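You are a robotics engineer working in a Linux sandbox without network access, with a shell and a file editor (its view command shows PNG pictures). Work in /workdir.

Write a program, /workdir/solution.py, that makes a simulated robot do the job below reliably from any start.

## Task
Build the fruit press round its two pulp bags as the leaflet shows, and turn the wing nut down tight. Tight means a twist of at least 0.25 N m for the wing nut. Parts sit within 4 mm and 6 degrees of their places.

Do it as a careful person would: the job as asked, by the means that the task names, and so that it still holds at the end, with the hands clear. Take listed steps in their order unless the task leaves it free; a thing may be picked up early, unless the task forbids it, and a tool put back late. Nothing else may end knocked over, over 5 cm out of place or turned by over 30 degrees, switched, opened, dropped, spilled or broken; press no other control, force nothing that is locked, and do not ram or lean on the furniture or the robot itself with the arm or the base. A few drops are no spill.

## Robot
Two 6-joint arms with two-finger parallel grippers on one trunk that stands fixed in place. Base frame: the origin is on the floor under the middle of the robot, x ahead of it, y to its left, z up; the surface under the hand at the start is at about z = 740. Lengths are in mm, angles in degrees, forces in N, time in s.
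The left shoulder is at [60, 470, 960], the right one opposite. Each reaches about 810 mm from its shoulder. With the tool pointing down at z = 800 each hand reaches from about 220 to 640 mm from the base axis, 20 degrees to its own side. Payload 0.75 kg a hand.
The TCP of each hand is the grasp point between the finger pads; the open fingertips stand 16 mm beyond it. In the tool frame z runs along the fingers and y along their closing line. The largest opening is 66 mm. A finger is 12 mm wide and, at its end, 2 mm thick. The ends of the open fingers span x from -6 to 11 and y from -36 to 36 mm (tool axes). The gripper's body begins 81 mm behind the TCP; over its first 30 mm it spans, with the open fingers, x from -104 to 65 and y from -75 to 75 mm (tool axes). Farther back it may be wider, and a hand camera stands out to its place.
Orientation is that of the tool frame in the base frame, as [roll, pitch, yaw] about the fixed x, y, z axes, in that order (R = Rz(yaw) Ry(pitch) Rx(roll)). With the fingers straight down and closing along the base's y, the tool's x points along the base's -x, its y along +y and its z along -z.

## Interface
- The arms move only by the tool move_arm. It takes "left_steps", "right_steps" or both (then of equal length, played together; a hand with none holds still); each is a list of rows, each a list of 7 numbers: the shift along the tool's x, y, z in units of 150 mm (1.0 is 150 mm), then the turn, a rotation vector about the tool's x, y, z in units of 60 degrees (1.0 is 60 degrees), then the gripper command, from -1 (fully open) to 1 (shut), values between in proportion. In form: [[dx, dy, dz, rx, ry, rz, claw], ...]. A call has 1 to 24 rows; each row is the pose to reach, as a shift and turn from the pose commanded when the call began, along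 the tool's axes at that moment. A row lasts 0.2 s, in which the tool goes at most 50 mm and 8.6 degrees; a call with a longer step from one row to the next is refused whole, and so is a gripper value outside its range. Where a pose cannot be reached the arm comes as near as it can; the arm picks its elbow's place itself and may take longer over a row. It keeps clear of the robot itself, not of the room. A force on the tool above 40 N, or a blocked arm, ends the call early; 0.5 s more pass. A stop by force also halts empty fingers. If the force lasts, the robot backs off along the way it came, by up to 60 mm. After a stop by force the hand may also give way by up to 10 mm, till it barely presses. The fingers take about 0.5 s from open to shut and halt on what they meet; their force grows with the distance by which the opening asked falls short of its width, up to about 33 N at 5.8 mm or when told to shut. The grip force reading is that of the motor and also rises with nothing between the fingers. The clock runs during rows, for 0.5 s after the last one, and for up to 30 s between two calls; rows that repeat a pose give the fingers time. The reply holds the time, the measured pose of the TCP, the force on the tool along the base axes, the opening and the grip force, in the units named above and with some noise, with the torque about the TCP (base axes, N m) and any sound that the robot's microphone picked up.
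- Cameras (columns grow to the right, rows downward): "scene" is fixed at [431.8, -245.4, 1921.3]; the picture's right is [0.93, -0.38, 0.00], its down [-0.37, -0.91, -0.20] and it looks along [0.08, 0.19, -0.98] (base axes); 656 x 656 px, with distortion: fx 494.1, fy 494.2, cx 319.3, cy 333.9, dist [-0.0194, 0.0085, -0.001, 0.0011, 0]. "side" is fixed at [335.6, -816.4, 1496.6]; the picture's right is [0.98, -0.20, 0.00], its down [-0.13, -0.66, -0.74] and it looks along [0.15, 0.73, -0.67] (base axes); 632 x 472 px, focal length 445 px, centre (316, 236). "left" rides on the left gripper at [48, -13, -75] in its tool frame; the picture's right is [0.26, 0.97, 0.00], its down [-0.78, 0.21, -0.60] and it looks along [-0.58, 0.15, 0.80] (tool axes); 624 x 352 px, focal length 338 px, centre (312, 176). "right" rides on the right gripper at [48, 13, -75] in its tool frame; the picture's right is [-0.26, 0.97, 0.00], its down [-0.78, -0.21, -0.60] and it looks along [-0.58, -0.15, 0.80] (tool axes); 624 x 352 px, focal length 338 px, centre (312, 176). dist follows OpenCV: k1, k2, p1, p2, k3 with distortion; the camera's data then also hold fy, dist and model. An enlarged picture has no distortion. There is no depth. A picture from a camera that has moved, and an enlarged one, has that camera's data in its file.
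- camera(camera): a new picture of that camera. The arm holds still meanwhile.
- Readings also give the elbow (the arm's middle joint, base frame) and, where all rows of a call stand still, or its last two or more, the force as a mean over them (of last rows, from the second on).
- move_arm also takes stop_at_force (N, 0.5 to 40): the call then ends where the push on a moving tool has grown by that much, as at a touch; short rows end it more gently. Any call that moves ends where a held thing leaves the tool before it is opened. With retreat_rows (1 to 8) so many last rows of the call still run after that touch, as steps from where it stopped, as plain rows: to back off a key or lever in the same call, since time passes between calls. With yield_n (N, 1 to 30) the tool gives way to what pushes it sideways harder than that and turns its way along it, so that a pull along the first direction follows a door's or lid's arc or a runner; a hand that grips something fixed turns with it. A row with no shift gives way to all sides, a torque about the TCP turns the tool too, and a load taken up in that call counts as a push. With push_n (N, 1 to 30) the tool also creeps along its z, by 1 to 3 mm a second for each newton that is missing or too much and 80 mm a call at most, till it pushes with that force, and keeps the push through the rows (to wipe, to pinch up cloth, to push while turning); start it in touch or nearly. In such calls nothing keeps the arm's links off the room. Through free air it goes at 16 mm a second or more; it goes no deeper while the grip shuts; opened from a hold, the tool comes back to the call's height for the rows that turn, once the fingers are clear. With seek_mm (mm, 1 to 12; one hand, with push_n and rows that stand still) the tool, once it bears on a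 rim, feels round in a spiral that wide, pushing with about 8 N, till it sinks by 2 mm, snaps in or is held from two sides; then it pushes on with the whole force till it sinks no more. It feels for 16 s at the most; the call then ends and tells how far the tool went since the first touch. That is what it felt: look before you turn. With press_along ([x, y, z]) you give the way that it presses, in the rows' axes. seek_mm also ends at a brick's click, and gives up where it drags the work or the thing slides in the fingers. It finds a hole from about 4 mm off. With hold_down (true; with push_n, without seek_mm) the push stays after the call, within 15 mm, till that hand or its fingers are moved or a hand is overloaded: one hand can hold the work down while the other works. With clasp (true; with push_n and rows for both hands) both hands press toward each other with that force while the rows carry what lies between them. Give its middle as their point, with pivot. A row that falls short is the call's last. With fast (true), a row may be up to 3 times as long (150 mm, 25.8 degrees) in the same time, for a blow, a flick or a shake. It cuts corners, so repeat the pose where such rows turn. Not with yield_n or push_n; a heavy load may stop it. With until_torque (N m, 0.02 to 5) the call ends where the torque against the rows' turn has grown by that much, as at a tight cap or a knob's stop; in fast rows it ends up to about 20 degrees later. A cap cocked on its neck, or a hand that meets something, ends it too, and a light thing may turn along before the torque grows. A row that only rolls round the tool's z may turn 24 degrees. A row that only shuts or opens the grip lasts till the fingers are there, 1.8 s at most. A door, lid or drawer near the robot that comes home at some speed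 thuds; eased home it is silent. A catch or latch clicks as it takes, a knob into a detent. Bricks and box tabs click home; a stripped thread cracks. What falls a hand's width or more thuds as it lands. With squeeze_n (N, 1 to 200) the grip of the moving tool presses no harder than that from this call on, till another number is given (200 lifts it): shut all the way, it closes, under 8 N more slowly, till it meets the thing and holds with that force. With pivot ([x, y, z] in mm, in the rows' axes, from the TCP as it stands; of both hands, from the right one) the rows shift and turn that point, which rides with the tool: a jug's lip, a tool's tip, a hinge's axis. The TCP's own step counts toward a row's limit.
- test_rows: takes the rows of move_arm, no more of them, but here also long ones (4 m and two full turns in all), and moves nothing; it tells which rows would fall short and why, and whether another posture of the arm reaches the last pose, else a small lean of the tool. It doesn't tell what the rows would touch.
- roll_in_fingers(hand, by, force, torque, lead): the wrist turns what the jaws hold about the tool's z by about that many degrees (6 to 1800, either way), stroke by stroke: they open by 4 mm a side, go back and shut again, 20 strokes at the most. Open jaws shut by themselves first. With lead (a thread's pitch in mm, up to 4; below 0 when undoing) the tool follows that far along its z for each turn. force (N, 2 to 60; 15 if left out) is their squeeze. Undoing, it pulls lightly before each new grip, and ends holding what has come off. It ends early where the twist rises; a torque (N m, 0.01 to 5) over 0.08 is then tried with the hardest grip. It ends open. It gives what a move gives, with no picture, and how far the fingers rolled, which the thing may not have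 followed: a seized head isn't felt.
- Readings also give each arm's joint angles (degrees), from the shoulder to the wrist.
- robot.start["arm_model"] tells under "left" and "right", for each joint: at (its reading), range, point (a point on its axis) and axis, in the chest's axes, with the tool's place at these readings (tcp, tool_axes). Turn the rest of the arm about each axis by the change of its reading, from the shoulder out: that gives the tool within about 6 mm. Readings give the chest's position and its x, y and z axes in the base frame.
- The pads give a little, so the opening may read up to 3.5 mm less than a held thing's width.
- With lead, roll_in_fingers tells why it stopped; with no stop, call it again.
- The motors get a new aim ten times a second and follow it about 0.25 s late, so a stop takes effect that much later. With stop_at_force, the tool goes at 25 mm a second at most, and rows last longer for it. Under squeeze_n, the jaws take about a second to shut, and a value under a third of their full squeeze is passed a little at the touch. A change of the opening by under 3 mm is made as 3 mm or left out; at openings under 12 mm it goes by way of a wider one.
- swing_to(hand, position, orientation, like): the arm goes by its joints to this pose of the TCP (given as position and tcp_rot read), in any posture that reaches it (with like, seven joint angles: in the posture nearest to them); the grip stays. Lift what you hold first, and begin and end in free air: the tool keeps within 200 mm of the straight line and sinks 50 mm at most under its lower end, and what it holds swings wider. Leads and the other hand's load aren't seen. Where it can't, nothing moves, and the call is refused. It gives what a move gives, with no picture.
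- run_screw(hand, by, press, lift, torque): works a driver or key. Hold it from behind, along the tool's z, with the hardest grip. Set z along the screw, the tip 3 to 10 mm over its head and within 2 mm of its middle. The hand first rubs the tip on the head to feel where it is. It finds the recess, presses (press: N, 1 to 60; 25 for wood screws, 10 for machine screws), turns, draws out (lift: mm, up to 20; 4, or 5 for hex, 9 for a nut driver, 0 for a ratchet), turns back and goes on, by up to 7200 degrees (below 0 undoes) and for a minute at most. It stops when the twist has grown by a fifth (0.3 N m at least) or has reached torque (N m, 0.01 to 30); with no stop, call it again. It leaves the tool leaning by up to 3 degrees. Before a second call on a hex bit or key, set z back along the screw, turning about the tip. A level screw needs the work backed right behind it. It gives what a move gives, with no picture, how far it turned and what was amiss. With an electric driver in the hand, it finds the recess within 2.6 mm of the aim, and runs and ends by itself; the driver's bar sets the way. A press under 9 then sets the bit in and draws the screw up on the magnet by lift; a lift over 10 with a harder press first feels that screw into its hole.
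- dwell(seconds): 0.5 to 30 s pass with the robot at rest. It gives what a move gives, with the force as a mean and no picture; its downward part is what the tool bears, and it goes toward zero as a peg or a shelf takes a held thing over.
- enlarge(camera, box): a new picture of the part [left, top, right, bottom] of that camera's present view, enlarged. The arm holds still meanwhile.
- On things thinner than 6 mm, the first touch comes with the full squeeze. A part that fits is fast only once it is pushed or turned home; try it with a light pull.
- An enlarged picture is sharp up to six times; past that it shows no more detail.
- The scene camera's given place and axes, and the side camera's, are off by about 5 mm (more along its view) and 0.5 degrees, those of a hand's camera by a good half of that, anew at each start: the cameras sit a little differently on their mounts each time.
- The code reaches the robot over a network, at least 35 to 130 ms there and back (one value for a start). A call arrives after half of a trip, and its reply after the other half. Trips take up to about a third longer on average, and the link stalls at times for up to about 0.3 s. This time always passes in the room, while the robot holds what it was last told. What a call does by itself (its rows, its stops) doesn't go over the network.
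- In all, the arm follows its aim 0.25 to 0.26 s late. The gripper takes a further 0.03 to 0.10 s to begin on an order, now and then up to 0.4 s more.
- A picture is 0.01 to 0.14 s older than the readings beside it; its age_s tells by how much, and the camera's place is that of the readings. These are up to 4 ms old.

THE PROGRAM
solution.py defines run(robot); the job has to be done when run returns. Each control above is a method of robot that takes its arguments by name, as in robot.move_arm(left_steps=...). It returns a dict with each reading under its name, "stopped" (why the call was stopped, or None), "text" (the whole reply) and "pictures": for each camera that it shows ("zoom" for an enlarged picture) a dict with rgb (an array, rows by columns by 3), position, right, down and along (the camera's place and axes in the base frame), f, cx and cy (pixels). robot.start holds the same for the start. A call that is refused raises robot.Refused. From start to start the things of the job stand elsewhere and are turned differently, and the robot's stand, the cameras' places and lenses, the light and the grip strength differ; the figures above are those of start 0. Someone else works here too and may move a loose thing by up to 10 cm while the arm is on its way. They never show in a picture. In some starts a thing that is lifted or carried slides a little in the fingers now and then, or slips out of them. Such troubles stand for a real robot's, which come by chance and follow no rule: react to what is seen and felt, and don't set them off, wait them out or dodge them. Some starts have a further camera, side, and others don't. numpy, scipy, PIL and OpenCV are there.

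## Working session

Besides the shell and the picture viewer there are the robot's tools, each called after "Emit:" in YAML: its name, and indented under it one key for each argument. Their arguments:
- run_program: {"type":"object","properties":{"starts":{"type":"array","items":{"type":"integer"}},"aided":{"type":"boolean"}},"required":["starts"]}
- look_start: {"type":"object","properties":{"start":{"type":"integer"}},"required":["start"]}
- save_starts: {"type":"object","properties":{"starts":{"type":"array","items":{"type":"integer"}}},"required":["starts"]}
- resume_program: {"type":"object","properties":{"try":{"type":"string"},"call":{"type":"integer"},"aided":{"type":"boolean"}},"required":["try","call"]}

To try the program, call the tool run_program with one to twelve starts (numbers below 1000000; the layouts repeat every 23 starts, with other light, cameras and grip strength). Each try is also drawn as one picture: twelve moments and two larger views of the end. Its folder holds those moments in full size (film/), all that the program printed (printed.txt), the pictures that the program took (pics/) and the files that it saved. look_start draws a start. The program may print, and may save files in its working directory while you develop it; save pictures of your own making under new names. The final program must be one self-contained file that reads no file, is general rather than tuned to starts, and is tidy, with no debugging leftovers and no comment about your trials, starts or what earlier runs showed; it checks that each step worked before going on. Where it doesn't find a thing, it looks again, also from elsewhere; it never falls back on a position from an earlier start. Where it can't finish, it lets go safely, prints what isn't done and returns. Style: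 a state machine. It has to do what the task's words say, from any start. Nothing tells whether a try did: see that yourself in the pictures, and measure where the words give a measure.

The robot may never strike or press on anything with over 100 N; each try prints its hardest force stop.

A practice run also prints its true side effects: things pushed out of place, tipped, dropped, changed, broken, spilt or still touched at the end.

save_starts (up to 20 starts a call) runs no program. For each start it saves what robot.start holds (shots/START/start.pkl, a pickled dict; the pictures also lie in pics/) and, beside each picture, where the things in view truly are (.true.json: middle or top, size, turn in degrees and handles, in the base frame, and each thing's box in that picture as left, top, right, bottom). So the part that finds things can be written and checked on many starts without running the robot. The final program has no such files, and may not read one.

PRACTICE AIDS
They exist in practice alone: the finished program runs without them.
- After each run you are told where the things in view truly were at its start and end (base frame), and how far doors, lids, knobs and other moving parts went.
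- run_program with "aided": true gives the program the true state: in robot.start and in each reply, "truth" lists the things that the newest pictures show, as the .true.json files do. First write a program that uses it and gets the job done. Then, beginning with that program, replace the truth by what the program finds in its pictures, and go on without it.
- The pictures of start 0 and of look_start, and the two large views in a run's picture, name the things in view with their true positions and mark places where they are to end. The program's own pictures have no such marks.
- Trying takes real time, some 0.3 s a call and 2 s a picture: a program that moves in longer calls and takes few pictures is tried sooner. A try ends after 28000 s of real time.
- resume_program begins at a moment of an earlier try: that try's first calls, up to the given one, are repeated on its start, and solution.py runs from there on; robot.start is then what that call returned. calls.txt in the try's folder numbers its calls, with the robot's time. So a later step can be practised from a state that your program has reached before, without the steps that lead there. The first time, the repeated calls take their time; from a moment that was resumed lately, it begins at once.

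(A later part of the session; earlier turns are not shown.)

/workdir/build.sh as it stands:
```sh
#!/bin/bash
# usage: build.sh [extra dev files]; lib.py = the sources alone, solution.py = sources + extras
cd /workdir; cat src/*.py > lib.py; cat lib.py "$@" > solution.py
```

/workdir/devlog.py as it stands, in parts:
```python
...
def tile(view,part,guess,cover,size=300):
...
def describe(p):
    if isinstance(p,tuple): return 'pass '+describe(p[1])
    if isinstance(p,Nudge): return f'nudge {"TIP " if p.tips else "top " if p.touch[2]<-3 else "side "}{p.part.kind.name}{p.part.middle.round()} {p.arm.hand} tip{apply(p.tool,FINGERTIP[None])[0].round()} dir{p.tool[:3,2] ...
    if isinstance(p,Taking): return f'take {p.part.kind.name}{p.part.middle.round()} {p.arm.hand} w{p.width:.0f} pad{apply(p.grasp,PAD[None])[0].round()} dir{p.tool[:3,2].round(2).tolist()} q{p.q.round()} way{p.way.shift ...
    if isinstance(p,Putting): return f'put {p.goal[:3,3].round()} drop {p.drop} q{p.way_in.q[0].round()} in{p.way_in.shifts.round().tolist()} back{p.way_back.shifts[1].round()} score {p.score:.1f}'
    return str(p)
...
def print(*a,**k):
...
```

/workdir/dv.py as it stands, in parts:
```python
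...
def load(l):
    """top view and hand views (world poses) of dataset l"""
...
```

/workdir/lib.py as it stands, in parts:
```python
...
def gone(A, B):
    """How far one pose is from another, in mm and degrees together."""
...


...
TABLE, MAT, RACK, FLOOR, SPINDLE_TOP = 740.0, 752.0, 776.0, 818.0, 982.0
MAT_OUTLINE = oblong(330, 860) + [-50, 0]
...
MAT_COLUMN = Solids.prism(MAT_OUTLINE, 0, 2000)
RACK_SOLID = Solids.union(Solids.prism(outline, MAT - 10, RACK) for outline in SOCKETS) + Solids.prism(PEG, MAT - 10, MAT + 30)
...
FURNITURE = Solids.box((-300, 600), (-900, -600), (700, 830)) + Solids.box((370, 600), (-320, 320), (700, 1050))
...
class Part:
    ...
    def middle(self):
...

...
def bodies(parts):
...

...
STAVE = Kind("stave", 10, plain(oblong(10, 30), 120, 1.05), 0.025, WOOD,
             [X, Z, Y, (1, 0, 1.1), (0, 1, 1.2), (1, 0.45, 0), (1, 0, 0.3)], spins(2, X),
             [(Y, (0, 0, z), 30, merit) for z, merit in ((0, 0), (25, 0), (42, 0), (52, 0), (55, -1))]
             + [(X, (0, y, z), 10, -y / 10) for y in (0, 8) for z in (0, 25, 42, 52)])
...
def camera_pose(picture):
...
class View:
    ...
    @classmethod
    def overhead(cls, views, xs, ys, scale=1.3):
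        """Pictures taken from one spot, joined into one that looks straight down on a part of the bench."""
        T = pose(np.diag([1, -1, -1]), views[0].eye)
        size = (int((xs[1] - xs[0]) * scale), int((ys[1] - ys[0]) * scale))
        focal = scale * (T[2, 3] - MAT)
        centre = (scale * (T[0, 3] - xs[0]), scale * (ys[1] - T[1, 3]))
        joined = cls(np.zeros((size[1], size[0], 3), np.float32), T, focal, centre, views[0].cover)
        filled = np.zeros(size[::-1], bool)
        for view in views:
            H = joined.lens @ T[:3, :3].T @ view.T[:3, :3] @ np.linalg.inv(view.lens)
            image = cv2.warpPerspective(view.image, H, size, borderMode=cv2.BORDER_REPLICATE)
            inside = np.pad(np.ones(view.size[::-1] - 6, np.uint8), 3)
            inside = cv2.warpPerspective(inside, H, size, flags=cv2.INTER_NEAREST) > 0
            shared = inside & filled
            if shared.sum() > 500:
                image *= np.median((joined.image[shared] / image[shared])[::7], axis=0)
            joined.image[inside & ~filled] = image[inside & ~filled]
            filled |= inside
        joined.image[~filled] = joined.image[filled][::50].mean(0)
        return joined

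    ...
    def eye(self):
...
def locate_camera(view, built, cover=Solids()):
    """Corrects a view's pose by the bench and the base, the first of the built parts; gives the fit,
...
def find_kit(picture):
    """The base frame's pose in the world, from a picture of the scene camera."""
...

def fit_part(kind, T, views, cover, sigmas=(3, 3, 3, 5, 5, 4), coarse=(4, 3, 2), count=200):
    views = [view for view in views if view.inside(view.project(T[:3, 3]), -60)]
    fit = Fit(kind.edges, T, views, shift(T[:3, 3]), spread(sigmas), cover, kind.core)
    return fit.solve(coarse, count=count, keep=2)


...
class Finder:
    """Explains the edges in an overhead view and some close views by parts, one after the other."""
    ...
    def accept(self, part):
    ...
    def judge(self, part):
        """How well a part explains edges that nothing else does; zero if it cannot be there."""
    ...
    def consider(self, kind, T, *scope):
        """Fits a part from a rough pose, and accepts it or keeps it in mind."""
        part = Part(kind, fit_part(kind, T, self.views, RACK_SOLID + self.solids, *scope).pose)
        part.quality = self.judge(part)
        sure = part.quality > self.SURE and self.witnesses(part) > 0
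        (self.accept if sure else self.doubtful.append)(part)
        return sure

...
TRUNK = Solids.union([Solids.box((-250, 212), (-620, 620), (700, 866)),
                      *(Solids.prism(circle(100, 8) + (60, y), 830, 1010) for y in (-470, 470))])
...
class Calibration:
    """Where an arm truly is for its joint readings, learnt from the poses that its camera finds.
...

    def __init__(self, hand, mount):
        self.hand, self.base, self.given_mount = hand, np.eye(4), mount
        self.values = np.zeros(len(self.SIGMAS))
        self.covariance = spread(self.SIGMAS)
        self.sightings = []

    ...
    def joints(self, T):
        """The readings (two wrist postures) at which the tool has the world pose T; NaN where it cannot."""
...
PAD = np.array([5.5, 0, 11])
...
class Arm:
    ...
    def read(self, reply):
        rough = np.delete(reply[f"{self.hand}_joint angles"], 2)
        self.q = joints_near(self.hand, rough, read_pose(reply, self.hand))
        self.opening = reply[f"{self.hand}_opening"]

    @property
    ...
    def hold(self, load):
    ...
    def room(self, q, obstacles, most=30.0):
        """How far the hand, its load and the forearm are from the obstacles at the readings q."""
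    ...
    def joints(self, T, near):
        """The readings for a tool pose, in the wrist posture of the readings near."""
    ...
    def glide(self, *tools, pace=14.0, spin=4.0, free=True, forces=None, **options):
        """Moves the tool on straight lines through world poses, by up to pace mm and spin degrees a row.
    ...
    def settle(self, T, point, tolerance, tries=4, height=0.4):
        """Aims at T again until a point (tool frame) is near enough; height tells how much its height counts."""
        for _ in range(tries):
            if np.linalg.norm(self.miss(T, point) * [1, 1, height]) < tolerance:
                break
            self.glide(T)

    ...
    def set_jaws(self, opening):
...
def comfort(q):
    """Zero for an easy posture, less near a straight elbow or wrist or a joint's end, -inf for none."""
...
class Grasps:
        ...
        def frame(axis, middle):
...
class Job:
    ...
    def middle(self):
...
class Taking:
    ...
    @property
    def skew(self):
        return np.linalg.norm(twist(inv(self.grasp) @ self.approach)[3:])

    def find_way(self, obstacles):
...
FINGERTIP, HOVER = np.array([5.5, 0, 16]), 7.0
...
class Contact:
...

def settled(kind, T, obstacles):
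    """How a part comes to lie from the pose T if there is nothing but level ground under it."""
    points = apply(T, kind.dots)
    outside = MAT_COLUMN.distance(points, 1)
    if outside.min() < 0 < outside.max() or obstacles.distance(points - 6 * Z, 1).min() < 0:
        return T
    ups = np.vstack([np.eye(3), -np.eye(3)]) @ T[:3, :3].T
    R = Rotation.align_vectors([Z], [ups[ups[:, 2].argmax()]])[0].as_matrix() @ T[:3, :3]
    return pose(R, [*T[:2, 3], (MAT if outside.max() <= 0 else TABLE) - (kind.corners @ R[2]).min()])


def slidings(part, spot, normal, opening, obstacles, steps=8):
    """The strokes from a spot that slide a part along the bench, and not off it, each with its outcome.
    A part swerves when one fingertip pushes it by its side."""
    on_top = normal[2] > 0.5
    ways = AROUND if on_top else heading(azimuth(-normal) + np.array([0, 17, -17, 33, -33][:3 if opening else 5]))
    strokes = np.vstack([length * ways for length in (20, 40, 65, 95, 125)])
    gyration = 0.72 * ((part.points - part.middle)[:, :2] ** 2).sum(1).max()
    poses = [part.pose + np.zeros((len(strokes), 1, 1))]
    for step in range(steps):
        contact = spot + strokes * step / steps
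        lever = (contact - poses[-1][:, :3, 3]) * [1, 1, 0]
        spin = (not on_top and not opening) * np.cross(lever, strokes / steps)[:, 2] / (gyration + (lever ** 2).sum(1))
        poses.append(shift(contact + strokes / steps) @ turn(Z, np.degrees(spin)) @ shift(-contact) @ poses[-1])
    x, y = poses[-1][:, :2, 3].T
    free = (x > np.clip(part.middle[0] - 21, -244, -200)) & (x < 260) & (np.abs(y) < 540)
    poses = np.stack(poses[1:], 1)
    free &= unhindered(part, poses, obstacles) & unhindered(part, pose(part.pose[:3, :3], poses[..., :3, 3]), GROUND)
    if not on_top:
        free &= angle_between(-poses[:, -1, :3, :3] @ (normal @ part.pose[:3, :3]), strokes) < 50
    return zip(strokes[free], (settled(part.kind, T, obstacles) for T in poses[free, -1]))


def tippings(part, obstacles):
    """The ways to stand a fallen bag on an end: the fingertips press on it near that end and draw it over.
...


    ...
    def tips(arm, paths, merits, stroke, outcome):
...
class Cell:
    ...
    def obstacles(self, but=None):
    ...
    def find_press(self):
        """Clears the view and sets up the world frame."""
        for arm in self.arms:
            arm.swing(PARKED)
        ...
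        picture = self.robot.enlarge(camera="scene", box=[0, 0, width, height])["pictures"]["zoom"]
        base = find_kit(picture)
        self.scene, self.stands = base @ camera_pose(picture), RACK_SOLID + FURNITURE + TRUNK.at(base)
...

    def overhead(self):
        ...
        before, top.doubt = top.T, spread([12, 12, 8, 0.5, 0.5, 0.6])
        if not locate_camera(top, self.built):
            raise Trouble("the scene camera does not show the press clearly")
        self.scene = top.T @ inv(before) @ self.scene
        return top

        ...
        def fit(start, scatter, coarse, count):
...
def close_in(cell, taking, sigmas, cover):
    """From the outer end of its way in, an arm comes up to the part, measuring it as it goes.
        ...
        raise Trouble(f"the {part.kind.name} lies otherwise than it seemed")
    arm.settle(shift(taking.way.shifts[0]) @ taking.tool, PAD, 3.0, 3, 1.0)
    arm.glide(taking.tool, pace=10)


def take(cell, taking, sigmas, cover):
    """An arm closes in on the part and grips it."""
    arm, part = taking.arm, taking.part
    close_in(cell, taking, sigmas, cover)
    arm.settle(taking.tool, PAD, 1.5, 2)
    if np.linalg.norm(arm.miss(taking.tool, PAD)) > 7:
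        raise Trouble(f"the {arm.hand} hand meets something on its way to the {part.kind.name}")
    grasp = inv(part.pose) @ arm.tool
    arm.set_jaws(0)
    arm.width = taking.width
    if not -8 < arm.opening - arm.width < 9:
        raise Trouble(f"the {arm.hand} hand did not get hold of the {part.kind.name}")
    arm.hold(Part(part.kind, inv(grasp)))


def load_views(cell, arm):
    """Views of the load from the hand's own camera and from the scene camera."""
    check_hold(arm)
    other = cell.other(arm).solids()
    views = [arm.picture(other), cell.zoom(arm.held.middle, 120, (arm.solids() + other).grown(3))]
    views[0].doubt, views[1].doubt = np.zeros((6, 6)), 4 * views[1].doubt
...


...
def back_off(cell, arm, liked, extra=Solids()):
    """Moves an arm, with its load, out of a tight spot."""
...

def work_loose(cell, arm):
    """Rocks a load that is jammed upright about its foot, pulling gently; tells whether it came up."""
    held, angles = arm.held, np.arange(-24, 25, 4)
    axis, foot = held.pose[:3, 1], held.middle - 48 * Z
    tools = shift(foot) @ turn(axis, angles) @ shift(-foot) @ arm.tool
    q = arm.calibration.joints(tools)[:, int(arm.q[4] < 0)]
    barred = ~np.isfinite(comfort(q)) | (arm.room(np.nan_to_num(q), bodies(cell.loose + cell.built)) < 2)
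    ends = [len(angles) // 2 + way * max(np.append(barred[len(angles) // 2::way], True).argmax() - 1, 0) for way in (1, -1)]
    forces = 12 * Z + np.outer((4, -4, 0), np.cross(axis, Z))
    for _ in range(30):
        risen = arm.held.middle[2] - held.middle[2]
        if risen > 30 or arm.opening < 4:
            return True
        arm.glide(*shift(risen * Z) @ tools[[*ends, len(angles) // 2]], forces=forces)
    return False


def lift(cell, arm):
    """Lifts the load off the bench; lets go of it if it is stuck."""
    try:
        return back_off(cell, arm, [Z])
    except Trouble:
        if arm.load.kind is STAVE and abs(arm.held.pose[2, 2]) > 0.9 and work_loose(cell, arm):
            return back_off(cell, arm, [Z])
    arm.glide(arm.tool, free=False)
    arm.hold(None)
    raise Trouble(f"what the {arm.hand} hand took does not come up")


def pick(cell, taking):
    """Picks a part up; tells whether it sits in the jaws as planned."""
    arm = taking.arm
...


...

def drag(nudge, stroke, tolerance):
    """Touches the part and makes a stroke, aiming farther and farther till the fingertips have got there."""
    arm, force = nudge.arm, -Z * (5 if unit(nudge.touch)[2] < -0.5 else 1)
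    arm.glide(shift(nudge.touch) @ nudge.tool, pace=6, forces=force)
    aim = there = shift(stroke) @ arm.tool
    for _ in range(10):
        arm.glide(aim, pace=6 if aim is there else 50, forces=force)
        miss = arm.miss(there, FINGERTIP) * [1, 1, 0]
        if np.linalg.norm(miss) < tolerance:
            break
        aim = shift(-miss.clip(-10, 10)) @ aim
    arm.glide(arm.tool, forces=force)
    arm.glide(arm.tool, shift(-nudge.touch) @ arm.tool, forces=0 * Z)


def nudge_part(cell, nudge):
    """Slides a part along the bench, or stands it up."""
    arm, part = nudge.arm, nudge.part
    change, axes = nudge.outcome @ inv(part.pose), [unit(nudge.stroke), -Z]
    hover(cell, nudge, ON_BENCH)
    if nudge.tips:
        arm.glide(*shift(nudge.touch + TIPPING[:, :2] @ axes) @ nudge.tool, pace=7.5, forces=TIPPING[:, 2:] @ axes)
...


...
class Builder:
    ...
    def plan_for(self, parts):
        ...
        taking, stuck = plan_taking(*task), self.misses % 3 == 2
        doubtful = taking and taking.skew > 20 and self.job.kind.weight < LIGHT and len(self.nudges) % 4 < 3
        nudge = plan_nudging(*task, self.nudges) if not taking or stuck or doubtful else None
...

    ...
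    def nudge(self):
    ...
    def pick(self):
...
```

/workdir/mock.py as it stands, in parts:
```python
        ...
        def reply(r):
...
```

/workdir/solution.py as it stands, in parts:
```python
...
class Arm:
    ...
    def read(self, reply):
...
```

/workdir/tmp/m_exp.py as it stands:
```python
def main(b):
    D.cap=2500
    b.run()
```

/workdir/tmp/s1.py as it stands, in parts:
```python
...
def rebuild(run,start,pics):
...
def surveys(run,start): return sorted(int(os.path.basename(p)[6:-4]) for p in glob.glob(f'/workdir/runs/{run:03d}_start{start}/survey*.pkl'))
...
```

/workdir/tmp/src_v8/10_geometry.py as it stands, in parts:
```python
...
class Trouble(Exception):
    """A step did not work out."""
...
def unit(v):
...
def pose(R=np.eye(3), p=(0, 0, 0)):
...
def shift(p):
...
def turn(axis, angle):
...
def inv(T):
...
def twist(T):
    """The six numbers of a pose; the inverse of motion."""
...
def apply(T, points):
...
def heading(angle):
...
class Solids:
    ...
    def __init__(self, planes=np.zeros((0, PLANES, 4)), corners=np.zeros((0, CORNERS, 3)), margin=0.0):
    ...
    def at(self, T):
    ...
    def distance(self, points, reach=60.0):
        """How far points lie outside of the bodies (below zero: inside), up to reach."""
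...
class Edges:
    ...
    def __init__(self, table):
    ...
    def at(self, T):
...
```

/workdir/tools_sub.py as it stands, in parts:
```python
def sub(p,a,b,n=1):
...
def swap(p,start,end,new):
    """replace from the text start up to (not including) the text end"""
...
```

```bash
cd /workdir && cat > tmp/ed.py <<'E'
from tools_sub import *
# 1 the drop model
sub('35','def fit_part(','''def mat_edge(point):
    """The outward direction of the mat's nearest edge, and how far beyond that edge a point is."""
    outward = heading(np.arange(0, 360, 90))
    beyond = outward @ point - (MAT_OUTLINE @ outward[:, :2].T).max(0)
    return outward[beyond.argmax()], beyond.max()


def settled(kind, T):
    """How a part comes to lie from the pose T with only the bench under it: level, or leaning on the mat's edge."""
    ups = np.vstack([np.eye(3), -np.eye(3)]) @ T[:3, :3].T
    up = ups[(ups[:, 2] / np.tile(np.ptp(kind.corners, axis=0), 2)).argmax()]
    R = Rotation.align_vectors([Z], [up])[0].as_matrix() @ T[:3, :3]
    level = pose(R, [*T[:2, 3], MAT - (kind.corners @ R[2]).min()])
    outward, beyond = mat_edge(T[:3, 3])
    if beyond <= 0 or MAT_COLUMN.distance(apply(level, kind.dots), 1).min() > -1:
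        return shift((beyond > 0) * (TABLE - MAT) * Z) @ level
    hinge = np.append(T[:2, 3], MAT) - beyond * outward
    poses = shift(hinge) @ turn(np.cross(Z, outward), np.arange(0, 60, 0.5)) @ shift(-hinge) @ level
    return poses[(apply(poses, kind.corners)[..., 2].min(1) < TABLE).argmax()]


def lookalikes(part):
    """Poses in which a stave at the mat's edge would look much the same from above."""
    outward, beyond = mat_edge(part.middle)
    if part.kind is not STAVE or not -12 < beyond < 30 or part.middle[2] > MAT + 16:
        return np.zeros((0, 4, 4))
    poses = np.array([settled(STAVE, shift((far - beyond) * outward) @ part.pose)
                      for far in (-5, 2, 7, 14, 26) if abs(far - beyond) < 15])
    poses[:, :2, 3] = part.middle[:2]
    return poses


def fit_part(''')
swap('35','        part = Part(kind, fit_part(kind, T, self.views','        sure = part.quality','''        def fit(start, *scope):
            part = Part(kind, fit_part(kind, start, self.views, RACK_SOLID + self.solids, *scope).pose)
            part.quality = self.judge(part)
            return part

        part = fit(T, *scope)
        if part.quality > 0.35:
            part = max([part, *(fit(other, (3, 3, 1.5, 3, 3, 3)) for other in lookalikes(part))], key=lambda part: part.quality)
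''')
swap('52','def settled(','def slidings(','')
swap('52','    return zip(strokes[free], (settled','def tippings(','''    elif apply(part.pose, part.kind.corners)[:, 2].min() > MAT - 5:
        # Pressed beyond the mat's edge, a part on the mat tips.
        free &= np.maximum(MAT_COLUMN.distance(spot + strokes), MAT_COLUMN.distance(spot)) < -7
    return [(stroke, T if obstacles.distance(apply(T, part.kind.dots) - 6 * Z, 1).min() < 0 else settled(part.kind, T))
            for stroke, T in zip(strokes[free], poses[free, -1])]


''')
# 2 strokes
swap('70','def drag(','def nudge_part(','''def drag(nudge, stroke, tolerance):
    """Touches the part and makes a stroke bit by bit, then aims farther till the fingertips have got there.
    Gives up where they slip down off the part, or fall far behind."""
    arm, force = nudge.arm, -Z * (4 if unit(nudge.touch)[2] < -0.5 else 1)
    touching = shift(nudge.touch) @ nudge.tool
    arm.glide(touching, pace=6, forces=force)
    start, lead, bits = arm.tool, 0 * Z, int(np.linalg.norm(stroke) / 20) + 1
    for bit in range(1, bits + 10):
        if arm.miss(touching, FINGERTIP)[2] < -9:
            break
        there = shift(stroke * min(bit / bits, 1)) @ start
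        arm.glide(shift(lead) @ there, pace=6 if bit <= bits else 50, forces=force)
        miss = arm.miss(there, FINGERTIP) * [1, 1, 0]
        if np.linalg.norm(lead - miss) > 40 or (bit >= bits and np.linalg.norm(miss) < tolerance):
            break
        lead = lead - miss.clip(-10, 10) * (bit >= bits)
    arm.glide(arm.tool, forces=force)
    arm.glide(arm.tool, shift(-nudge.touch) @ arm.tool, forces=0 * Z)


''')
# 3, 4 taking
swap('70','    arm.settle(shift(taking.way.shifts[0])','def load_views','''    arm.settle(shift(taking.way.shifts[0]) @ taking.tool, PAD, 3.0, 3, 1.0)
    if arm.bears:
        raise Trouble(f"the {arm.hand} hand meets something above the {part.kind.name}")
    arm.glide(taking.tool, pace=10)


def take(cell, taking, sigmas, cover):
    """An arm closes in on the part and grips it. The jaws may roll a stave onto its other side."""
    arm, part = taking.arm, taking.part
    close_in(cell, taking, sigmas, cover)
    arm.settle(taking.tool, PAD, 1.5, 2)
    if np.linalg.norm(arm.miss(taking.tool, PAD)) > 9:
        raise Trouble(f"the {arm.hand} hand meets something on its way to the {part.kind.name}")
    grasp = inv(part.pose) @ arm.tool
    arm.set_jaws(0)
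    arm.width = taking.width
    if part.kind is STAVE and abs(arm.opening - arm.width) > 10:
        grasp, taking.grasp, arm.width = turn(Z, 90) @ grasp, turn(Z, 90) @ taking.grasp, 40 - arm.width
    if not -8 < arm.opening - arm.width < 9:
        raise Trouble(f"the {arm.hand} hand did not get hold of the {part.kind.name}")
    arm.hold(Part(part.kind, inv(grasp)))


''')
sub('45','''        self.opening = reply[f"{self.hand}_opening"]
''','''        self.opening, self.bears = reply[f"{self.hand}_opening"], reply[f"{self.hand}_contact_force"][2] > 16
''')
sub('45','''height]) < tolerance:
                break''','''height]) < tolerance or self.bears:
                break''')
# 5
sub('50','''    def skew(self):
        return np.linalg.norm(twist(inv(self.grasp) @ self.approach)[3:])
''','''    def leaning(self):
        """Whether the jaws come far more tilted than the faces that they take."""
        return abs(self.part.pose[2] @ (self.grasp - self.approach)[:, 1]) > 0.3
''')
sub('80','taking.skew > 20','taking.leaning')
# 6
swap('60','        base = find_kit(picture)','    def overhead','''        base, press = find_kit(picture), self.press
        self.scene, self.stands = base @ camera_pose(picture), RACK_SOLID + FURNITURE + TRUNK.at(base)
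        self.close_up = None
        for part in self.built:
            part.pose = inv(press) @ part.pose
        for arm in self.arms:
            arm.calibration = Calibration(arm.hand, arm.calibration.given_mount, base)

''')
sub('60','"""Clears the view and sets up the world frame."""','"""Clears the view and sets up the world frame, at first or after the mat has been pushed."""')
sub('60','''        if not locate_camera(top, self.built):
''','''        if not locate_camera(top, self.built):
            self.scene = None
''')
sub('40','''    def __init__(self, hand, mount):
        self.hand, self.base, self.given_mount = hand, np.eye(4), mount''','''    def __init__(self, hand, mount, base=np.eye(4)):
        self.hand, self.given_mount, self.base = hand, mount, base''')
# 7
swap('70','def work_loose(','def pick(','''def work_loose(cell, arm):
    """Pulls gently on a stave that may be jammed upright, and rocks it about its foot till it comes up."""
    held, angles = arm.held, np.arange(-24, 25, 4)
    axis, foot = held.pose[:3, 1], held.middle - 48 * Z
    tools = shift(foot) @ turn(axis, angles) @ shift(-foot) @ arm.tool
    q = arm.calibration.joints(tools)[:, int(arm.q[4] < 0)]
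    barred = ~np.isfinite(comfort(q)) | (arm.room(np.nan_to_num(q), bodies(cell.loose + cell.built)) < 2)
    ends = [len(angles) // 2 + way * max(np.append(barred[len(angles) // 2::way], True).argmax() - 1, 0) for way in (1, -1)]
    forces = 10 * Z + np.outer((4, -4, 0), np.cross(axis, Z))
    arm.glide(shift(4 * Z) @ arm.tool, forces=forces[-1])
    for _ in range(30):
        risen = arm.held.middle[2] - held.middle[2]
        if risen > 26:
            break
        arm.glide(*shift(risen * Z) @ tools[[*ends, len(angles) // 2]], forces=forces)


def lift(cell, arm):
    """Lifts the load off the bench; lets go of it if it is stuck. A stave can be jammed between two sockets."""
    held = arm.held
    try:
        if held.kind is STAVE and abs(held.pose[2, 2]) > 0.9 and 3 < RACK_SOLID.distance(held.middle - 48 * Z) < 20:
            work_loose(cell, arm)
        back_off(cell, arm, [Z])
    except Trouble as trouble:
        arm.glide(arm.tool, free=False)
        arm.hold(None)
        raise Trouble(f"the {held.kind.name} does not come up: {trouble}") from trouble


''')
E
PYTHONPATH=. python tmp/ed.py && ./build.sh && grep -n "skew" src/*.py tmp/t2.py; grep -n "def distance" -A22 src/10_geometry.py; W=170 ./lg 26 42 85 125 | cut -c1-170
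```

```text
src/50_planner.py:369:    grasps, skew = Grasps.of(part.kind), np.hypot(yaw, lean)
src/50_planner.py:371:    if skew:
src/50_planner.py:376:    openings = np.minimum(grasps.widths + 2 * stand_off + 0.5 * skew, FULL_OPENING)
src/50_planner.py:428:    """A square Taking if there is a good one, else the better of that and a skewed one."""
src/52_nudging.py:111:    askew, pitches, rolls = np.array(list(itertools.product((0, 18, -18, 36, -36), (58, 51, 44), (0, 180, 90, -90)))).T
src/52_nudging.py:119:            tools = shift(spot) @ pointing(azimuth(ahead) + askew, pitches, rolls) @ shift(-FINGERTIP)
src/52_nudging.py:122:                      - np.abs(pitches - 57) / 10 - np.abs(askew) / 12 - (rolls % 180 == 0))
src/75_nut.py:95:    grasps = np.array([shift(height * Z) @ pointing(side + askew, pitch, flip) @ shift(-PAD)
src/75_nut.py:96:                       for side, askew, pitch, flip, height in styles])
tmp/t2.py:12:        doubt=tk and tk.skew>20 and job.kind.weight<LIGHT and len(past)%4<3
tmp/t2.py:15:            return tk,out+(f' -> take {tk.score:.0f} skew {tk.skew:.0f}' if tk else ' NONE'),i
163:    def distance(self, points, reach=60.0):
164-        """How far points lie outside of the bodies (below zero: inside), up to reach."""
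165-        return self.gap(points, 0.0, reach)
166-
167-    def gap(self, points, radii, most):
168-        """How far balls about the points are from the bodies, up to most."""
169-        result = np.broadcast_to(radii + most, points.shape[:-1]).astype(np.float32).ravel()
170-        columns = np.ones((4, len(result)), np.float32)
171-        columns[:3] = points.reshape(-1, 3).T
172-        apart = np.maximum(columns[:3].min(1, initial=1e6) - self.balls[:, :3],
173-                           self.balls[:, :3] - columns[:3].max(1, initial=-1e6))
174-        near = np.linalg.norm(np.maximum(apart, 0), axis=1) < self.balls[:, 3] + np.max(radii) + most
175-        for planes, sides in zip(self.planes[near].astype(np.float32), self.sides[near]):
176-            np.minimum(result, (planes[:sides] @ columns).max(0), out=result)
177-        return result.reshape(points.shape[:-1]) - radii
178-
179-    def hide(self, points, eye):
180-        """Which of the points cannot be seen from the eye."""
181-        rays = points - eye
182-        length = np.linalg.norm(rays, axis=1, keepdims=True)
183-        towards = self.balls[:, :3] - eye
184-        along = rays / length @ towards.T
185-        radius = self.balls[:, 3]
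130s c85 cam 36 q0.76 n134 [0 -0.3 -0.3] [0.07,0.0,-0.04]
132s c86 swing l [10 35 75 64 83 34] 1 err [-0.2 -0.4 0.2 -0.1 -0.3 -0 ]
133s c87 glide l 7mm miss [0.5 -1.8 3.3] F [-0 1 2] open 0.0
133s c88 cam 37 q0.74 n196 [-0 0.8 0.1] [0.15,0.06,0.03]
136s c89 swing l [47 10 102 11 43 66] 1 err [-0.1 -0.4 0.1 0.6 -0.3 -0.9]
137s c90 glide l 9mm miss [0.1 -0.3 -2.4] F [-3 4 -0] open 0.0
137s c91 cam 38 q0.72 n162 [0.2 0.4 -0.3] [0.1,-0.03,-0.09]
140s c92 swing l [-2 53 46 60 111 15] 1 err [-0.2 -0.3 0.1 -0.2 -0.2 -0.4]
141s c93 glide l 6mm miss [-0.2 0.2 0.5] F [17 1 -3] open 0.0
141s c94 cam 39 q0.74 n246 [0.9 0.5 -0.3] [0.16,-0.07,-0.04]
144s c95 swing l [0 -45 117 0 105 0] 1 err [1.4 -0.7 -1.2 0.5 0.4 0.8]
144s c95 survey blo[-205,38,764]q82 sle[-165,-156,792]q81 boa[-51,-417,763]q77 sta[-143,369,757]q77 sta[-208,132,758]q75 sta[99,405,758]q77 sta[-26,411,757]q77 nut[-168,-
144s c95 cal left [0.3 -0.1 0.4 -2.8 1.2 1.1] [-1.1 -0.2 -3 -0.3 0.1 0.1]
144s c95 cal right [0.6 0 0.2 -6.3 -1.3 0.2] [-1 0.6 -2.8 0.1 0 0 ]
144s c95 CHOOSE stave 
144s c95 PICK stave take stave[-1 189 812] left w10 pad[0 0 52] dir[0.01,-0.34,-0.94] q[26 36 74 23 60 -72] way[-1 24 66] then right score 18.0 skew 0
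160s c96 jaws l 20 -> 20.0 force 0.0
163s c97 swing l [24 30 71 22 69 -72] 1 err [0.2 -0.2 -0.3 0 -0.4 -0.5]
164s c98 glide l 2mm miss [1.2 -2 2.3] F [-4 0 0] open 20.0
164s c99 fit3 close_in stave q0.73 views [40] d [0.3 -0.6 1.3 -0.1 -0.2 -1 ] at [-0.6 188.5 813.4]
166s c100 glide l 34mm miss [1.7 -1.3 2 ] F [-2 0 3] open 20.0
166s c101 fit4 close_in stave q0.78 views [40,41] d [0.1 -0.2 2.3 -0.2 -0.1 -0.8] at [-0.8 188.9 814.5]
168s c102 glide l 33mm miss [2.3 -0.9 3.3] F [1 0 3] open 20.0
169s c103 glide l 3mm miss [0.7 -0.5 1.3] F [2 -1 2] open 20.0
170s c104 jaws l 0 -> 8.9 force 32.8
172s c105 STOPPED move_arm stopped in row 6 (left hand): the held thing left the tool; the commanded pose is now the measured one [([0.12,0.1,-0.09],[5.6,-2.4,1.9]),([0.0
172s c105 WORK LOOSE True [0.1 187.8 873.7]
174s c106 glide l 85mm miss [2.8 -3.5 15.3] F [-6 2 -4] open 0.0
174s c106 PRINT PICK: the stave has left the left hand
174s c106 RECOVER stave 
175s c107 SURVEY stave 
179s c108 swing l [0 -45 117 0 105 0] 1 err [-1.3 -1.8 0 0.8 -0.2 -0.7]
179s c108 swing_to [0 -45 0 117 0 105 0] [-0.6,-45.1,0.0,117.1,0.4,105.0,-0.5]
180s c109 swing_to [0 -45 0 117 0 105 0] [-0.3,-45.0,0.0,117.0,0.2,105.0,-0.2]
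180s c111 pan q0.86 n281 [0 0 -0]
180s c119 cam top q0.82 n511 [-0 0 0] [0.0,0.0,0.0]
186s c120 swing l [19 15 93 55 64 35] 1 err [0.1 -0.1 0 -0.4 0 0.2]
187s c121 glide l 4mm miss [-0.9 0.4 -1.4] F [-3 2 2] open 0.0
187s c122 cam 51 q0.75 n168 [-0.2 0.5 0.1] [0.06,0.01,0.01]
188s c123 swing l [4 42 66 67 97 27] 1 err [-0.2 -0.3 0.3 0 -0.2 -0.1]
190s c124 glide l 7mm miss [0.5 -1.7 -0 ] F [3 -0 2] open 0.0
190s c125 cam 52 q0.67 n251 [-0 -0 0.1] [0.03,0.02,0.07]
```

```bash
cd /workdir && sed -i 's/tk.skew>20/tk.leaning/; s/ skew {tk.skew:.0f}/ lean {tk.leaning}/' tmp/t2.py tmp/t3.py && head -30 tmp/p1.py; python - <<'E'
import json,glob
f=sorted(glob.glob('/workdir/shots/4/pics/*scene.true.json'))[0]
t=json.load(open(f)); print([x for x in (t if isinstance(t,list) else t.get('things',t)) if 'stave' in str(x)][:2])
E
```

```text
from dv import *
import sys
K={k.name:k for k in KINDS}
class R: pass
def setup(l):
    o=pickle.load(open('/workdir/tmp/data.pkl','rb'))[l]; r=R(); r.start=dev.start(l)
    arms=[Arm(r,h) for h in HANDS]
    for a in arms: c=o['hands'][a.hand][2]; a.calibration.base=c.base; a.calibration.values=c.values; a.q=PARKED.copy()
    loose=[Part(K[n],T,q) for n,T,q in pickle.load(open(f'/workdir/tmp/parts{l}.pkl','rb')) if q>.51]
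    for p in loose: p.pose=shift(max(0,-GROUND.distance(p.points,5).min()-1)*Z)@p.pose
    return arms,loose,RACK_SOLID+FURNITURE+TRUNK.at(c.base)
def one(l):
    arms,loose,stands=setup(l); built=[Part(BASE,np.eye(4))]; out=f'{l}:'; t=time.process_time(); fails=[]
    for job in LEAFLET:
        parts=[p for p in loose if p.kind is job.kind]
        sur=lambda but:stands+bodies(p for p in loose+built if p is not but)
        V={a:job.values(a,sur(None)) for a in arms}; tk=None
        for tag,st in (('',SQUARE),('~',ASKEW)):
            if parts and not tk: tk=plan_picking(arms,parts,job,V,sur,st,[]); tg=tag
        if tk:
            loose.remove(tk.part); w='' if not tk.taker else 'v' if tk.taker is tk.arm else '>'
            if tg or tk.score<6 or w=='v': out+=f' {job.kind.name[:2]}{tg}{w}{tk.score:.0f}'
        elif parts:
            p=parts[0]; fails.append((l,len(built),[(x.kind.name,x.pose) for x in loose],loose.index(p))); loose.remove(p); a=min(arms,key=lambda a:np.linalg.norm(p.middle-a.shoulder)); d=p.middle-a.shoulder
            out+=f' FAIL-{job.kind.name}{p.middle.round().astype(int).tolist()} r{np.hypot(*d[:2]):.0f} up{p.pose[2,:3].round(1).tolist()} az{(azimuth(p.pose[:,2 if abs(p.pose[2,2])<.7 else 1])-azimuth(d)+90)%180-90:.0f}'.replace(', ',',')
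        built.append(Part(job.kind,job.goals[0]))
    pickle.dump(fails,open(f'/workdir/tmp/fails{l}.pkl','wb'))
    return out+f' {time.process_time()-t:.0f}s'
if __name__=='__main__':
    for k in KINDS: t=time.process_time(); print(k.name,Grasps.of(k).poses.shape[:2],round(time.process_time()-t,2),end='; ')
[{'name': 'stave', 'centre': [601.0, 107.0, 757.0], 'size': [10.0, 30.0, 120.0], 'yaw': -175.0, 'tilt': 90, 'foot_top_z': [752.0, 762.0], 'box': [257, 346, 314, 369]}, {'name': 'stave', 'centre': [296.0, 111.0, 752.0], 'size': [10.0, 30.0, 120.0], 'yaw': 0.0, 'tilt': 90, 'foot_top_z': [740.0, 765.0], 'box': [416, 358, 431, 413]}]
```

```bash
cd /workdir && cat > tmp/s2.py <<'E'
import sys,json; sys.path.insert(0,'/workdir/tmp')
from s1 import *
def truth(l):
    out={}
    for f in glob.glob(f'/workdir/shots/{l}/pics/*.true.json'):
        t=json.load(open(f))
        for x in (t if isinstance(t,list) else t.get('things',t)):
            if x['name']=='stave' and x['foot_top_z'][0]<751: out[tuple(x['centre'])]=x['foot_top_z']
    return out
def one(a):
    run,start,which=a; out=''
    for pics in surveys(run,start)[which]:
        top,views,built,loose=rebuild(run,start,pics)
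        for p in loose:
            if len(lookalikes(p)):
                f=Finder(top,views,built)
                for o in loose:
                    if o is not p: f.accept(o)
                t=time.process_time(); n=len(f.parts); f.consider(STAVE,p.pose,(1.5, 1.5, 1, 1.5, 1.5, 2)); new=(f.parts[n:]+f.doubtful)[0]
                ext=lambda p:np.round(np.percentile(apply(p.pose,STAVE.corners)[:,2],[0,100])).astype(int).tolist()
                out+=f'{run}:{start} L{start%23} p{pics} {p.middle.round()} old {ext(p)} q{p.quality:.2f} new {ext(new)} q{new.quality:.2f} d{gone(p.pose,new.pose):.0f} {time.process_time()-t:.1f}s\n'
    return out+(f'      truth {truth(start%23)}\n' if out else '')
if __name__=='__main__':
    from multiprocessing import Pool
    jobs=[(24,s,slice(1)) for s in (40,47,48,51,60,61,73)]+[(25,s,slice(1)) for s in (99,100,110,114)]+[(26,s,slice(9)) for s in (4,1)]
    for o in Pool(2).imap(one,jobs): print(o,end='',flush=True)
E
timeout 560 ./py tmp/s2.py 2>&1 | sed 's/\.0//g' | cut -c1-200
```

```text
24:40 L17 p24 [101. 441. 755.] old [740, 771] q0.64 new [740, 771] q0.73 d0 1.1s
24:40 L17 p24 [121. 226. 754.] old [739, 768] q0.66 new [739, 768] q0.67 d0 1.6s
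      truth {(641, 206, 754): [740, 767], (620, 420, 755): [740, 771], (644, 368, 800): [740, 860]}
24:47 L1 p24 [109. 144. 757.] old [752, 763] q0.77 new [752, 763] q0.76 d0 1.1s
24:47 L1 p24 [112. 296. 757.] old [751, 763] q0.73 new [751, 763] q0.76 d0 0.6s
      truth {(633, 531, 745): [740, 750]}
24:48 L2 p24 [106. 420. 757.] old [751, 762] q0.72 new [751, 763] q0.79 d1 0.7s
      truth {(594, 446, 752): [740, 765], (718, 302, 745): [740, 750], (694, 188, 745): [740, 750]}
24:51 L5 p24 [-38. 440. 755.] old [740, 769] q0.74 new [740, 769] q0.74 d0 0.8s
24:51 L5 p24 [-124.  429.  758.] old [743, 773] q0.72 new [742, 773] q0.73 d0 0.7s
24:51 L5 p24 [ 87. 430. 760.] old [743, 777] q0.58 new [744, 777] q0.67 d1 0.7s
      truth {(532, 369, 755): [740, 770], (633, 406, 757): [740, 774], (446, 359, 757): [742, 772], (656, 358, 758): [740, 775]}
24:60 L14 p24 [135. 348. 745.] old [740, 751] q0.72 new [740, 751] q0.76 d0 1s
24:60 L14 p24 [114. 149. 758.] old [752, 763] q0.80 new [752, 763] q0.80 d0 1s
      truth {(560, 543, 753): [740, 766], (721, 348, 745): [740, 750], (654, 428, 745): [740, 750]}
24:61 L15 p24 [-64. 451. 758.] old [740, 776] q0.78 new [740, 776] q0.79 d0 0.7s
24:61 L15 p24 [131. 180. 752.] old [741, 763] q0.75 new [741, 763] q0.75 d0 1.4s
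      truth {(456, 430, 759): [740, 777], (706, 341, 745): [740, 750], (651, 160, 751): [740, 762], (512, 491, 745): [740, 750]}
24:73 L4 p24 [ 65. 442. 755.] old [740, 770] q0.76 new [740, 770] q0.77 d0 0.9s
24:73 L4 p24 [-223.  131.  754.] old [741, 766] q0.74 new [741, 766] q0.75 d0 1.4s
      truth {(296, 111, 752): [740, 765], (697, 421, 745): [740, 750], (644, 86, 800): [740, 860], (584, 422, 755): [740, 770], (708, 298, 745): [740, 750]}
25:99 L7 p24 [134. 441. 754.] old [740, 767] q0.67 new [741, 769] q0.72 d2 0.6s
25:99 L7 p24 [-61. 419. 757.] old [751, 762] q0.80 new [751, 762] q0.80 d0 0.4s
25:99 L7 p24 [119. 279. 756.] old [740, 772] q0.73 new [741, 772] q0.73 d1 0.9s
      truth {(700, 326, 745): [740, 750], (654, 421, 754): [740, 768], (639, 259, 756): [740, 771]}
25:100 L8 p24 [111. 452. 746.] old [740, 751] q0.63 new [740, 751] q0.72 d0 0.7s
25:100 L8 p24 [-29. 437. 755.] old [740, 770] q0.71 new [740, 771] q0.72 d1 0.7s
25:100 L8 p24 [106. 367. 757.] old [752, 763] q0.58 new [752, 763] q0.74 d0 0.5s
      truth {(491, 516, 756): [740, 772], (631, 531, 745): [740, 750], (528, 592, 755): [740, 770]}
25:114 L22 p24 [ 50. 437. 756.] old [740, 772] q0.64 new [740, 772] q0.73 d0 0.8s
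25:114 L22 p24 [125. 366. 752.] old [740, 763] q0.66 new [741, 764] q0.66 d1 0.7s
      truth {(645, 446, 752): [740, 763], (570, 517, 756): [740, 772]}
26:4 L4 p24 [ 65. 442. 755.] old [740, 769] q0.74 new [741, 770] q0.75 d1 0.8s
26:4 L4 p24 [-222.  132.  761.] old [752, 769] q0.49 new [741, 766] q0.61 d44 1.1s
26:4 L4 p39 [ 65. 442. 755.] old [740, 771] q0.65 new [740, 771] q0.79 d0 0.5s
26:4 L4 p39 [-242.  134.  745.] old [739, 752] q0.81 new [738, 752] q0.82 d0 0.4s
26:4 L4 p54 [ 65. 442. 755.] old [740, 771] q0.65 new [740, 770] q0.81 d2 0.3s
26:4 L4 p79 [ 65. 442. 755.] old [740, 770] q0.77 new [740, 770] q0.77 d0 0.7s
26:4 L4 p94 [ 65. 442. 755.] old [740, 770] q0.77 new [740, 770] q0.82 d1 0.3s
26:4 L4 p109 [ 65. 442. 755.] old [740, 770] q0.77 new [741, 771] q0.77 d2 0.3s
26:4 L4 p124 [ 65. 442. 755.] old [740, 770] q0.77 new [741, 771] q0.84 d2 0.4s
26:4 L4 p149 [ 65. 442. 755.] old [740, 770] q0.77 new [741, 771] q0.77 d2 0.7s
26:4 L4 p164 [ 65. 442. 755.] old [740, 770] q0.74 new [740, 771] q0.74 d1 0.5s
26:4 L4 p164 [-240.  459.  746.] old [740, 752] q0.83 new [740, 752] q0.82 d0 0.2s
      truth {(296, 111, 752): [740, 765], (697, 421, 745): [740, 750], (644, 86, 800): [740, 860], (584, 422, 755): [740, 770], (708, 298, 745): [740, 750]}
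26:1 L1 p24 [110. 144. 757.] old [752, 763] q0.80 new [752, 763] q0.80 d0 0.9s
26:1 L1 p24 [111. 296. 757.] old [752, 762] q0.73 new [752, 763] q0.78 d0 0.6s
26:1 L1 p39 [110. 144. 757.] old [752, 762] q0.81 new [752, 762] q0.81 d0 0.6s
26:1 L1 p39 [123. 332. 760.] old [749, 770] q0.48 new [738, 766] q0.61 d52 0.4s
26:1 L1 p54 [110. 144. 757.] old [752, 762] q0.81 new [752, 763] q0.82 d0 0.6s
26:1 L1 p54 [131. 334. 751.] old [740, 762] q0.80 new [740, 762] q0.80 d0 0.7s
26:1 L1 p69 [109. 144. 757.] old [752, 763] q0.82 new [752, 763] q0.82 d0 0.7s
26:1 L1 p84 [110. 144. 757.] old [752, 762] q0.81 new [752, 762] q0.81 d0 0.6s
26:1 L1 p126 [119. 149. 755.] old [740, 771] q0.73 new [740, 771] q0.73 d1 0.5s
26:1 L1 p141 [128. 145. 762.] old [754, 770] q0.61 new [739, 760] q0.72 d23 0.5s
      truth {(633, 531, 745): [740, 750]}
```

```bash
cd /workdir && KIND=stave timeout 570 ./py tmp/t3.py 0 1 2 4 5 7 8 14 15 17 18 22 2>&1 | cut -c1-170
```

```text
1 stave [110 144 757]ax[-0.3 -0.9 0 ] [111 296 757]ax[-0.1 -1 -0 ]
 side l tip[115 224 757] dir[0.5 -0.1 -0.8] q3 64 stroke[33 89 0] to [115 375 757] ax[0.4 -0.9 0 ] sc 3.1F 2s -> take 12 lean False
1 stave [110 144 757]ax[-0.3 -0.9 0 ]
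 top l tip[92 95 769] dir[0.4 -0.4 -0.8] q3 43 stroke[0 20 0] to [110 164 757] ax[-0.3 -0.9 0 ] sc -16.2 7s
 side l tip[67 126 757] dir[0.4 -0.4 -0.8] q3 56 stroke[20 -1 -0] to [123 168 754] ax[-0.2 -1 0.1] sc -20.0 8s
 top l tip[136 217 762] dir[0.5 -0 -0.8] q3 50 stroke[39 119 0] to [162 286 745] ax[-0.2 -1 0 ] sc -15.4 31s
 top l tip[171 336 757] dir[0.5 -0.1 -0.8] q3 51 stroke[-20 62 0] to [142 348 745] ax[-0.2 -1 -0 ] sc -9.7 32s
 side l tip[136 276 745] dir[0.5 0.1 -0.8] q3 54 stroke[-14 124 0] to [147 468 752] ax[-0.5 -0.9 0.1] sc -1.5F 2s -> take 9 lean False
4 stave [-224 131 752]ax[-0 1 0]
 side l tip[-220 59 755] dir[-0 -0 -1] q3 83 stroke[28 91 0] to [-223 214 755] ax[-0.4 0.9 -0.1] sc 9.3F 2s -> take 14 lean False
5 stave [-45 135 757]ax[0.8 -0.6 0 ]
 side l tip[-23 152 758] dir[0.2 -0.3 -0.9] q3 58 stroke[-89 -32 -0] to [-134 102 757] ax[0.9 -0.5 0 ] sc 8.9F 2s -> take 10 lean False
8 stave [99 -133 758]ax[0.9 -0.3 0 ]
 top r tip[51 -117 770] dir[0.5 0.2 -0.8] q3 55 stroke[-119 -39 0] to [-20 -172 757] ax[0.9 -0.3 0 ] sc 1.1F 2s -> take 19 lean False
14 stave [135 348 745]ax[0 -1 -0]
 top l tip[134 399 757] dir[0.2 -0 -1 ] q3 61 stroke[0 65 0] to [135 413 745] ax[0 -1 0] sc 1.1F 2s -> take 8 lean False
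15 stave [20 131 757]ax[-1 -0.1 0 ] [131 180 752]ax[-0.1 -1 -0 ]
 top l tip[18 132 769] dir[0.2 -0.1 -1 ] q3 60 stroke[-125 0 0] to [-105 131 757] ax[-1 -0.1 -0 ] sc 6.7F 3s -> take 13 lean False
15 stave [131 180 752]ax[-0.1 -1 -0 ]
 top l tip[135 178 763] dir[0.4 -0.4 -0.8] q3 60 stroke[39 119 0] to [169 299 745] ax[-0.1 -1 0 ] sc -7.4 43s
 side l tip[173 226 745] dir[0.5 -0.2 -0.8] q3 54 stroke[33 89 0] to [173 378 745] ax[0.4 -0.9 0 ] sc 4.9F 3s -> take 9 lean False
17 stave [-44 140 757]ax[0.4 -0.9 0 ] [121 226 754]ax[0 -1 -0]
 side l tip[-16 143 759] dir[0.1 -0.1 -1 ] q3 74 stroke[-117 -45 -0] to [-159 101 757] ax[0 -1 0] sc 9.0F 3s -> take 12 lean False
17 stave [121 226 754]ax[0 -1 -0]
 top l tip[129 277 763] dir[0.4 -0 -0.9] q3 64 stroke[20 62 0] to [141 288 745] ax[0 -1 0] sc -3.0 36s
 side l tip[149 216 745] dir[0.5 -0.2 -0.8] q3 60 stroke[28 91 0] to [141 367 752] ax[0.5 -0.9 -0.1] sc 8.8F 2s -> take 11 lean False
18 stave [77 101 766]ax[1 -0.3 -0.1] [103 139 758]ax[-0.9 -0.4 0 ]
 side l tip[7 116 773] dir[0.1 -0.5 -0.8] q3 74 stroke[38 11 0] to [112 101 766] ax[0.9 -0.5 -0.1] sc 1.4 10s -> take 12 lean False
22 stave [31 130 757]ax[-1 -0.1 0 ] [126 366 753]ax[0 -1 0]
 top l tip[29 131 769] dir[0 -0.2 -1 ] q3 70 stroke[-125 0 0] to [-94 130 757] ax[-1 -0.1 -0 ] sc 6.7F 3s -> take 12 lean False
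22 stave [126 366 753]ax[0 -1 0]
 top l tip[101 326 765] dir[0.3 0.2 -0.9] q3 74 stroke[80 52 0] to [177 417 745] ax[0.6 -0.8 -0 ] sc 5.1F 2s -> take 12 lean False
```

```bash
cd /workdir && for s in 103 104 108 99; do tail -1 runs/025_start$s/log.txt; done; ./build.sh && timeout 500 ./py mock.py 9 13 2>&1 | tail -8 | cut -c1-200
```

```text
1788s c1322 u179 {'move_arm': 2470, 'enlarge': 307, 'swing_to': 34, 'camera': 397, 'dwell': 2}
1580s c1211 u156 {'move_arm': 2186, 'enlarge': 284, 'swing_to': 57, 'camera': 359, 'dwell': 1}
1881s c1477 u209 {'move_arm': 2539, 'enlarge': 325, 'swing_to': 60, 'camera': 378, 'dwell': 2}
2043s c1556 u251 {'move_arm': 2695, 'enlarge': 345, 'swing_to': 53, 'camera': 406, 'dwell': 4}
9: sim 1374s pics 426 calls 1116 cpu 89 | The press is built and the wing nut is tight.
13: sim 1169s pics 407 calls 1035 cpu 77 | CHOOSE: no stave is in view | EXAMINE: the bag does not show clearly in the hand | The press is built and the wing nut is tight.
```

```bash
cd /workdir && rm -rf tmp/src_v9 && cp -r src tmp/src_v9 && sed -i 's/D.cap=2500/D.cap=2400/' tmp/m_exp.py && sed -i "s/ skew {np.linalg.norm(twist(inv(p.grasp)@p.approach)\[3:\]):.0f}/ skew {np.linalg.norm(twist(inv(p.grasp)@p.approach)[3:]):.0f}{\"L\"*int(p.leaning)}/" devlog.py && ./build.sh devlog.py tmp/m_exp.py && python -c "import ast;ast.parse(open('solution.py').read())" && python --version
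```

```text
Python 3.13.15
```

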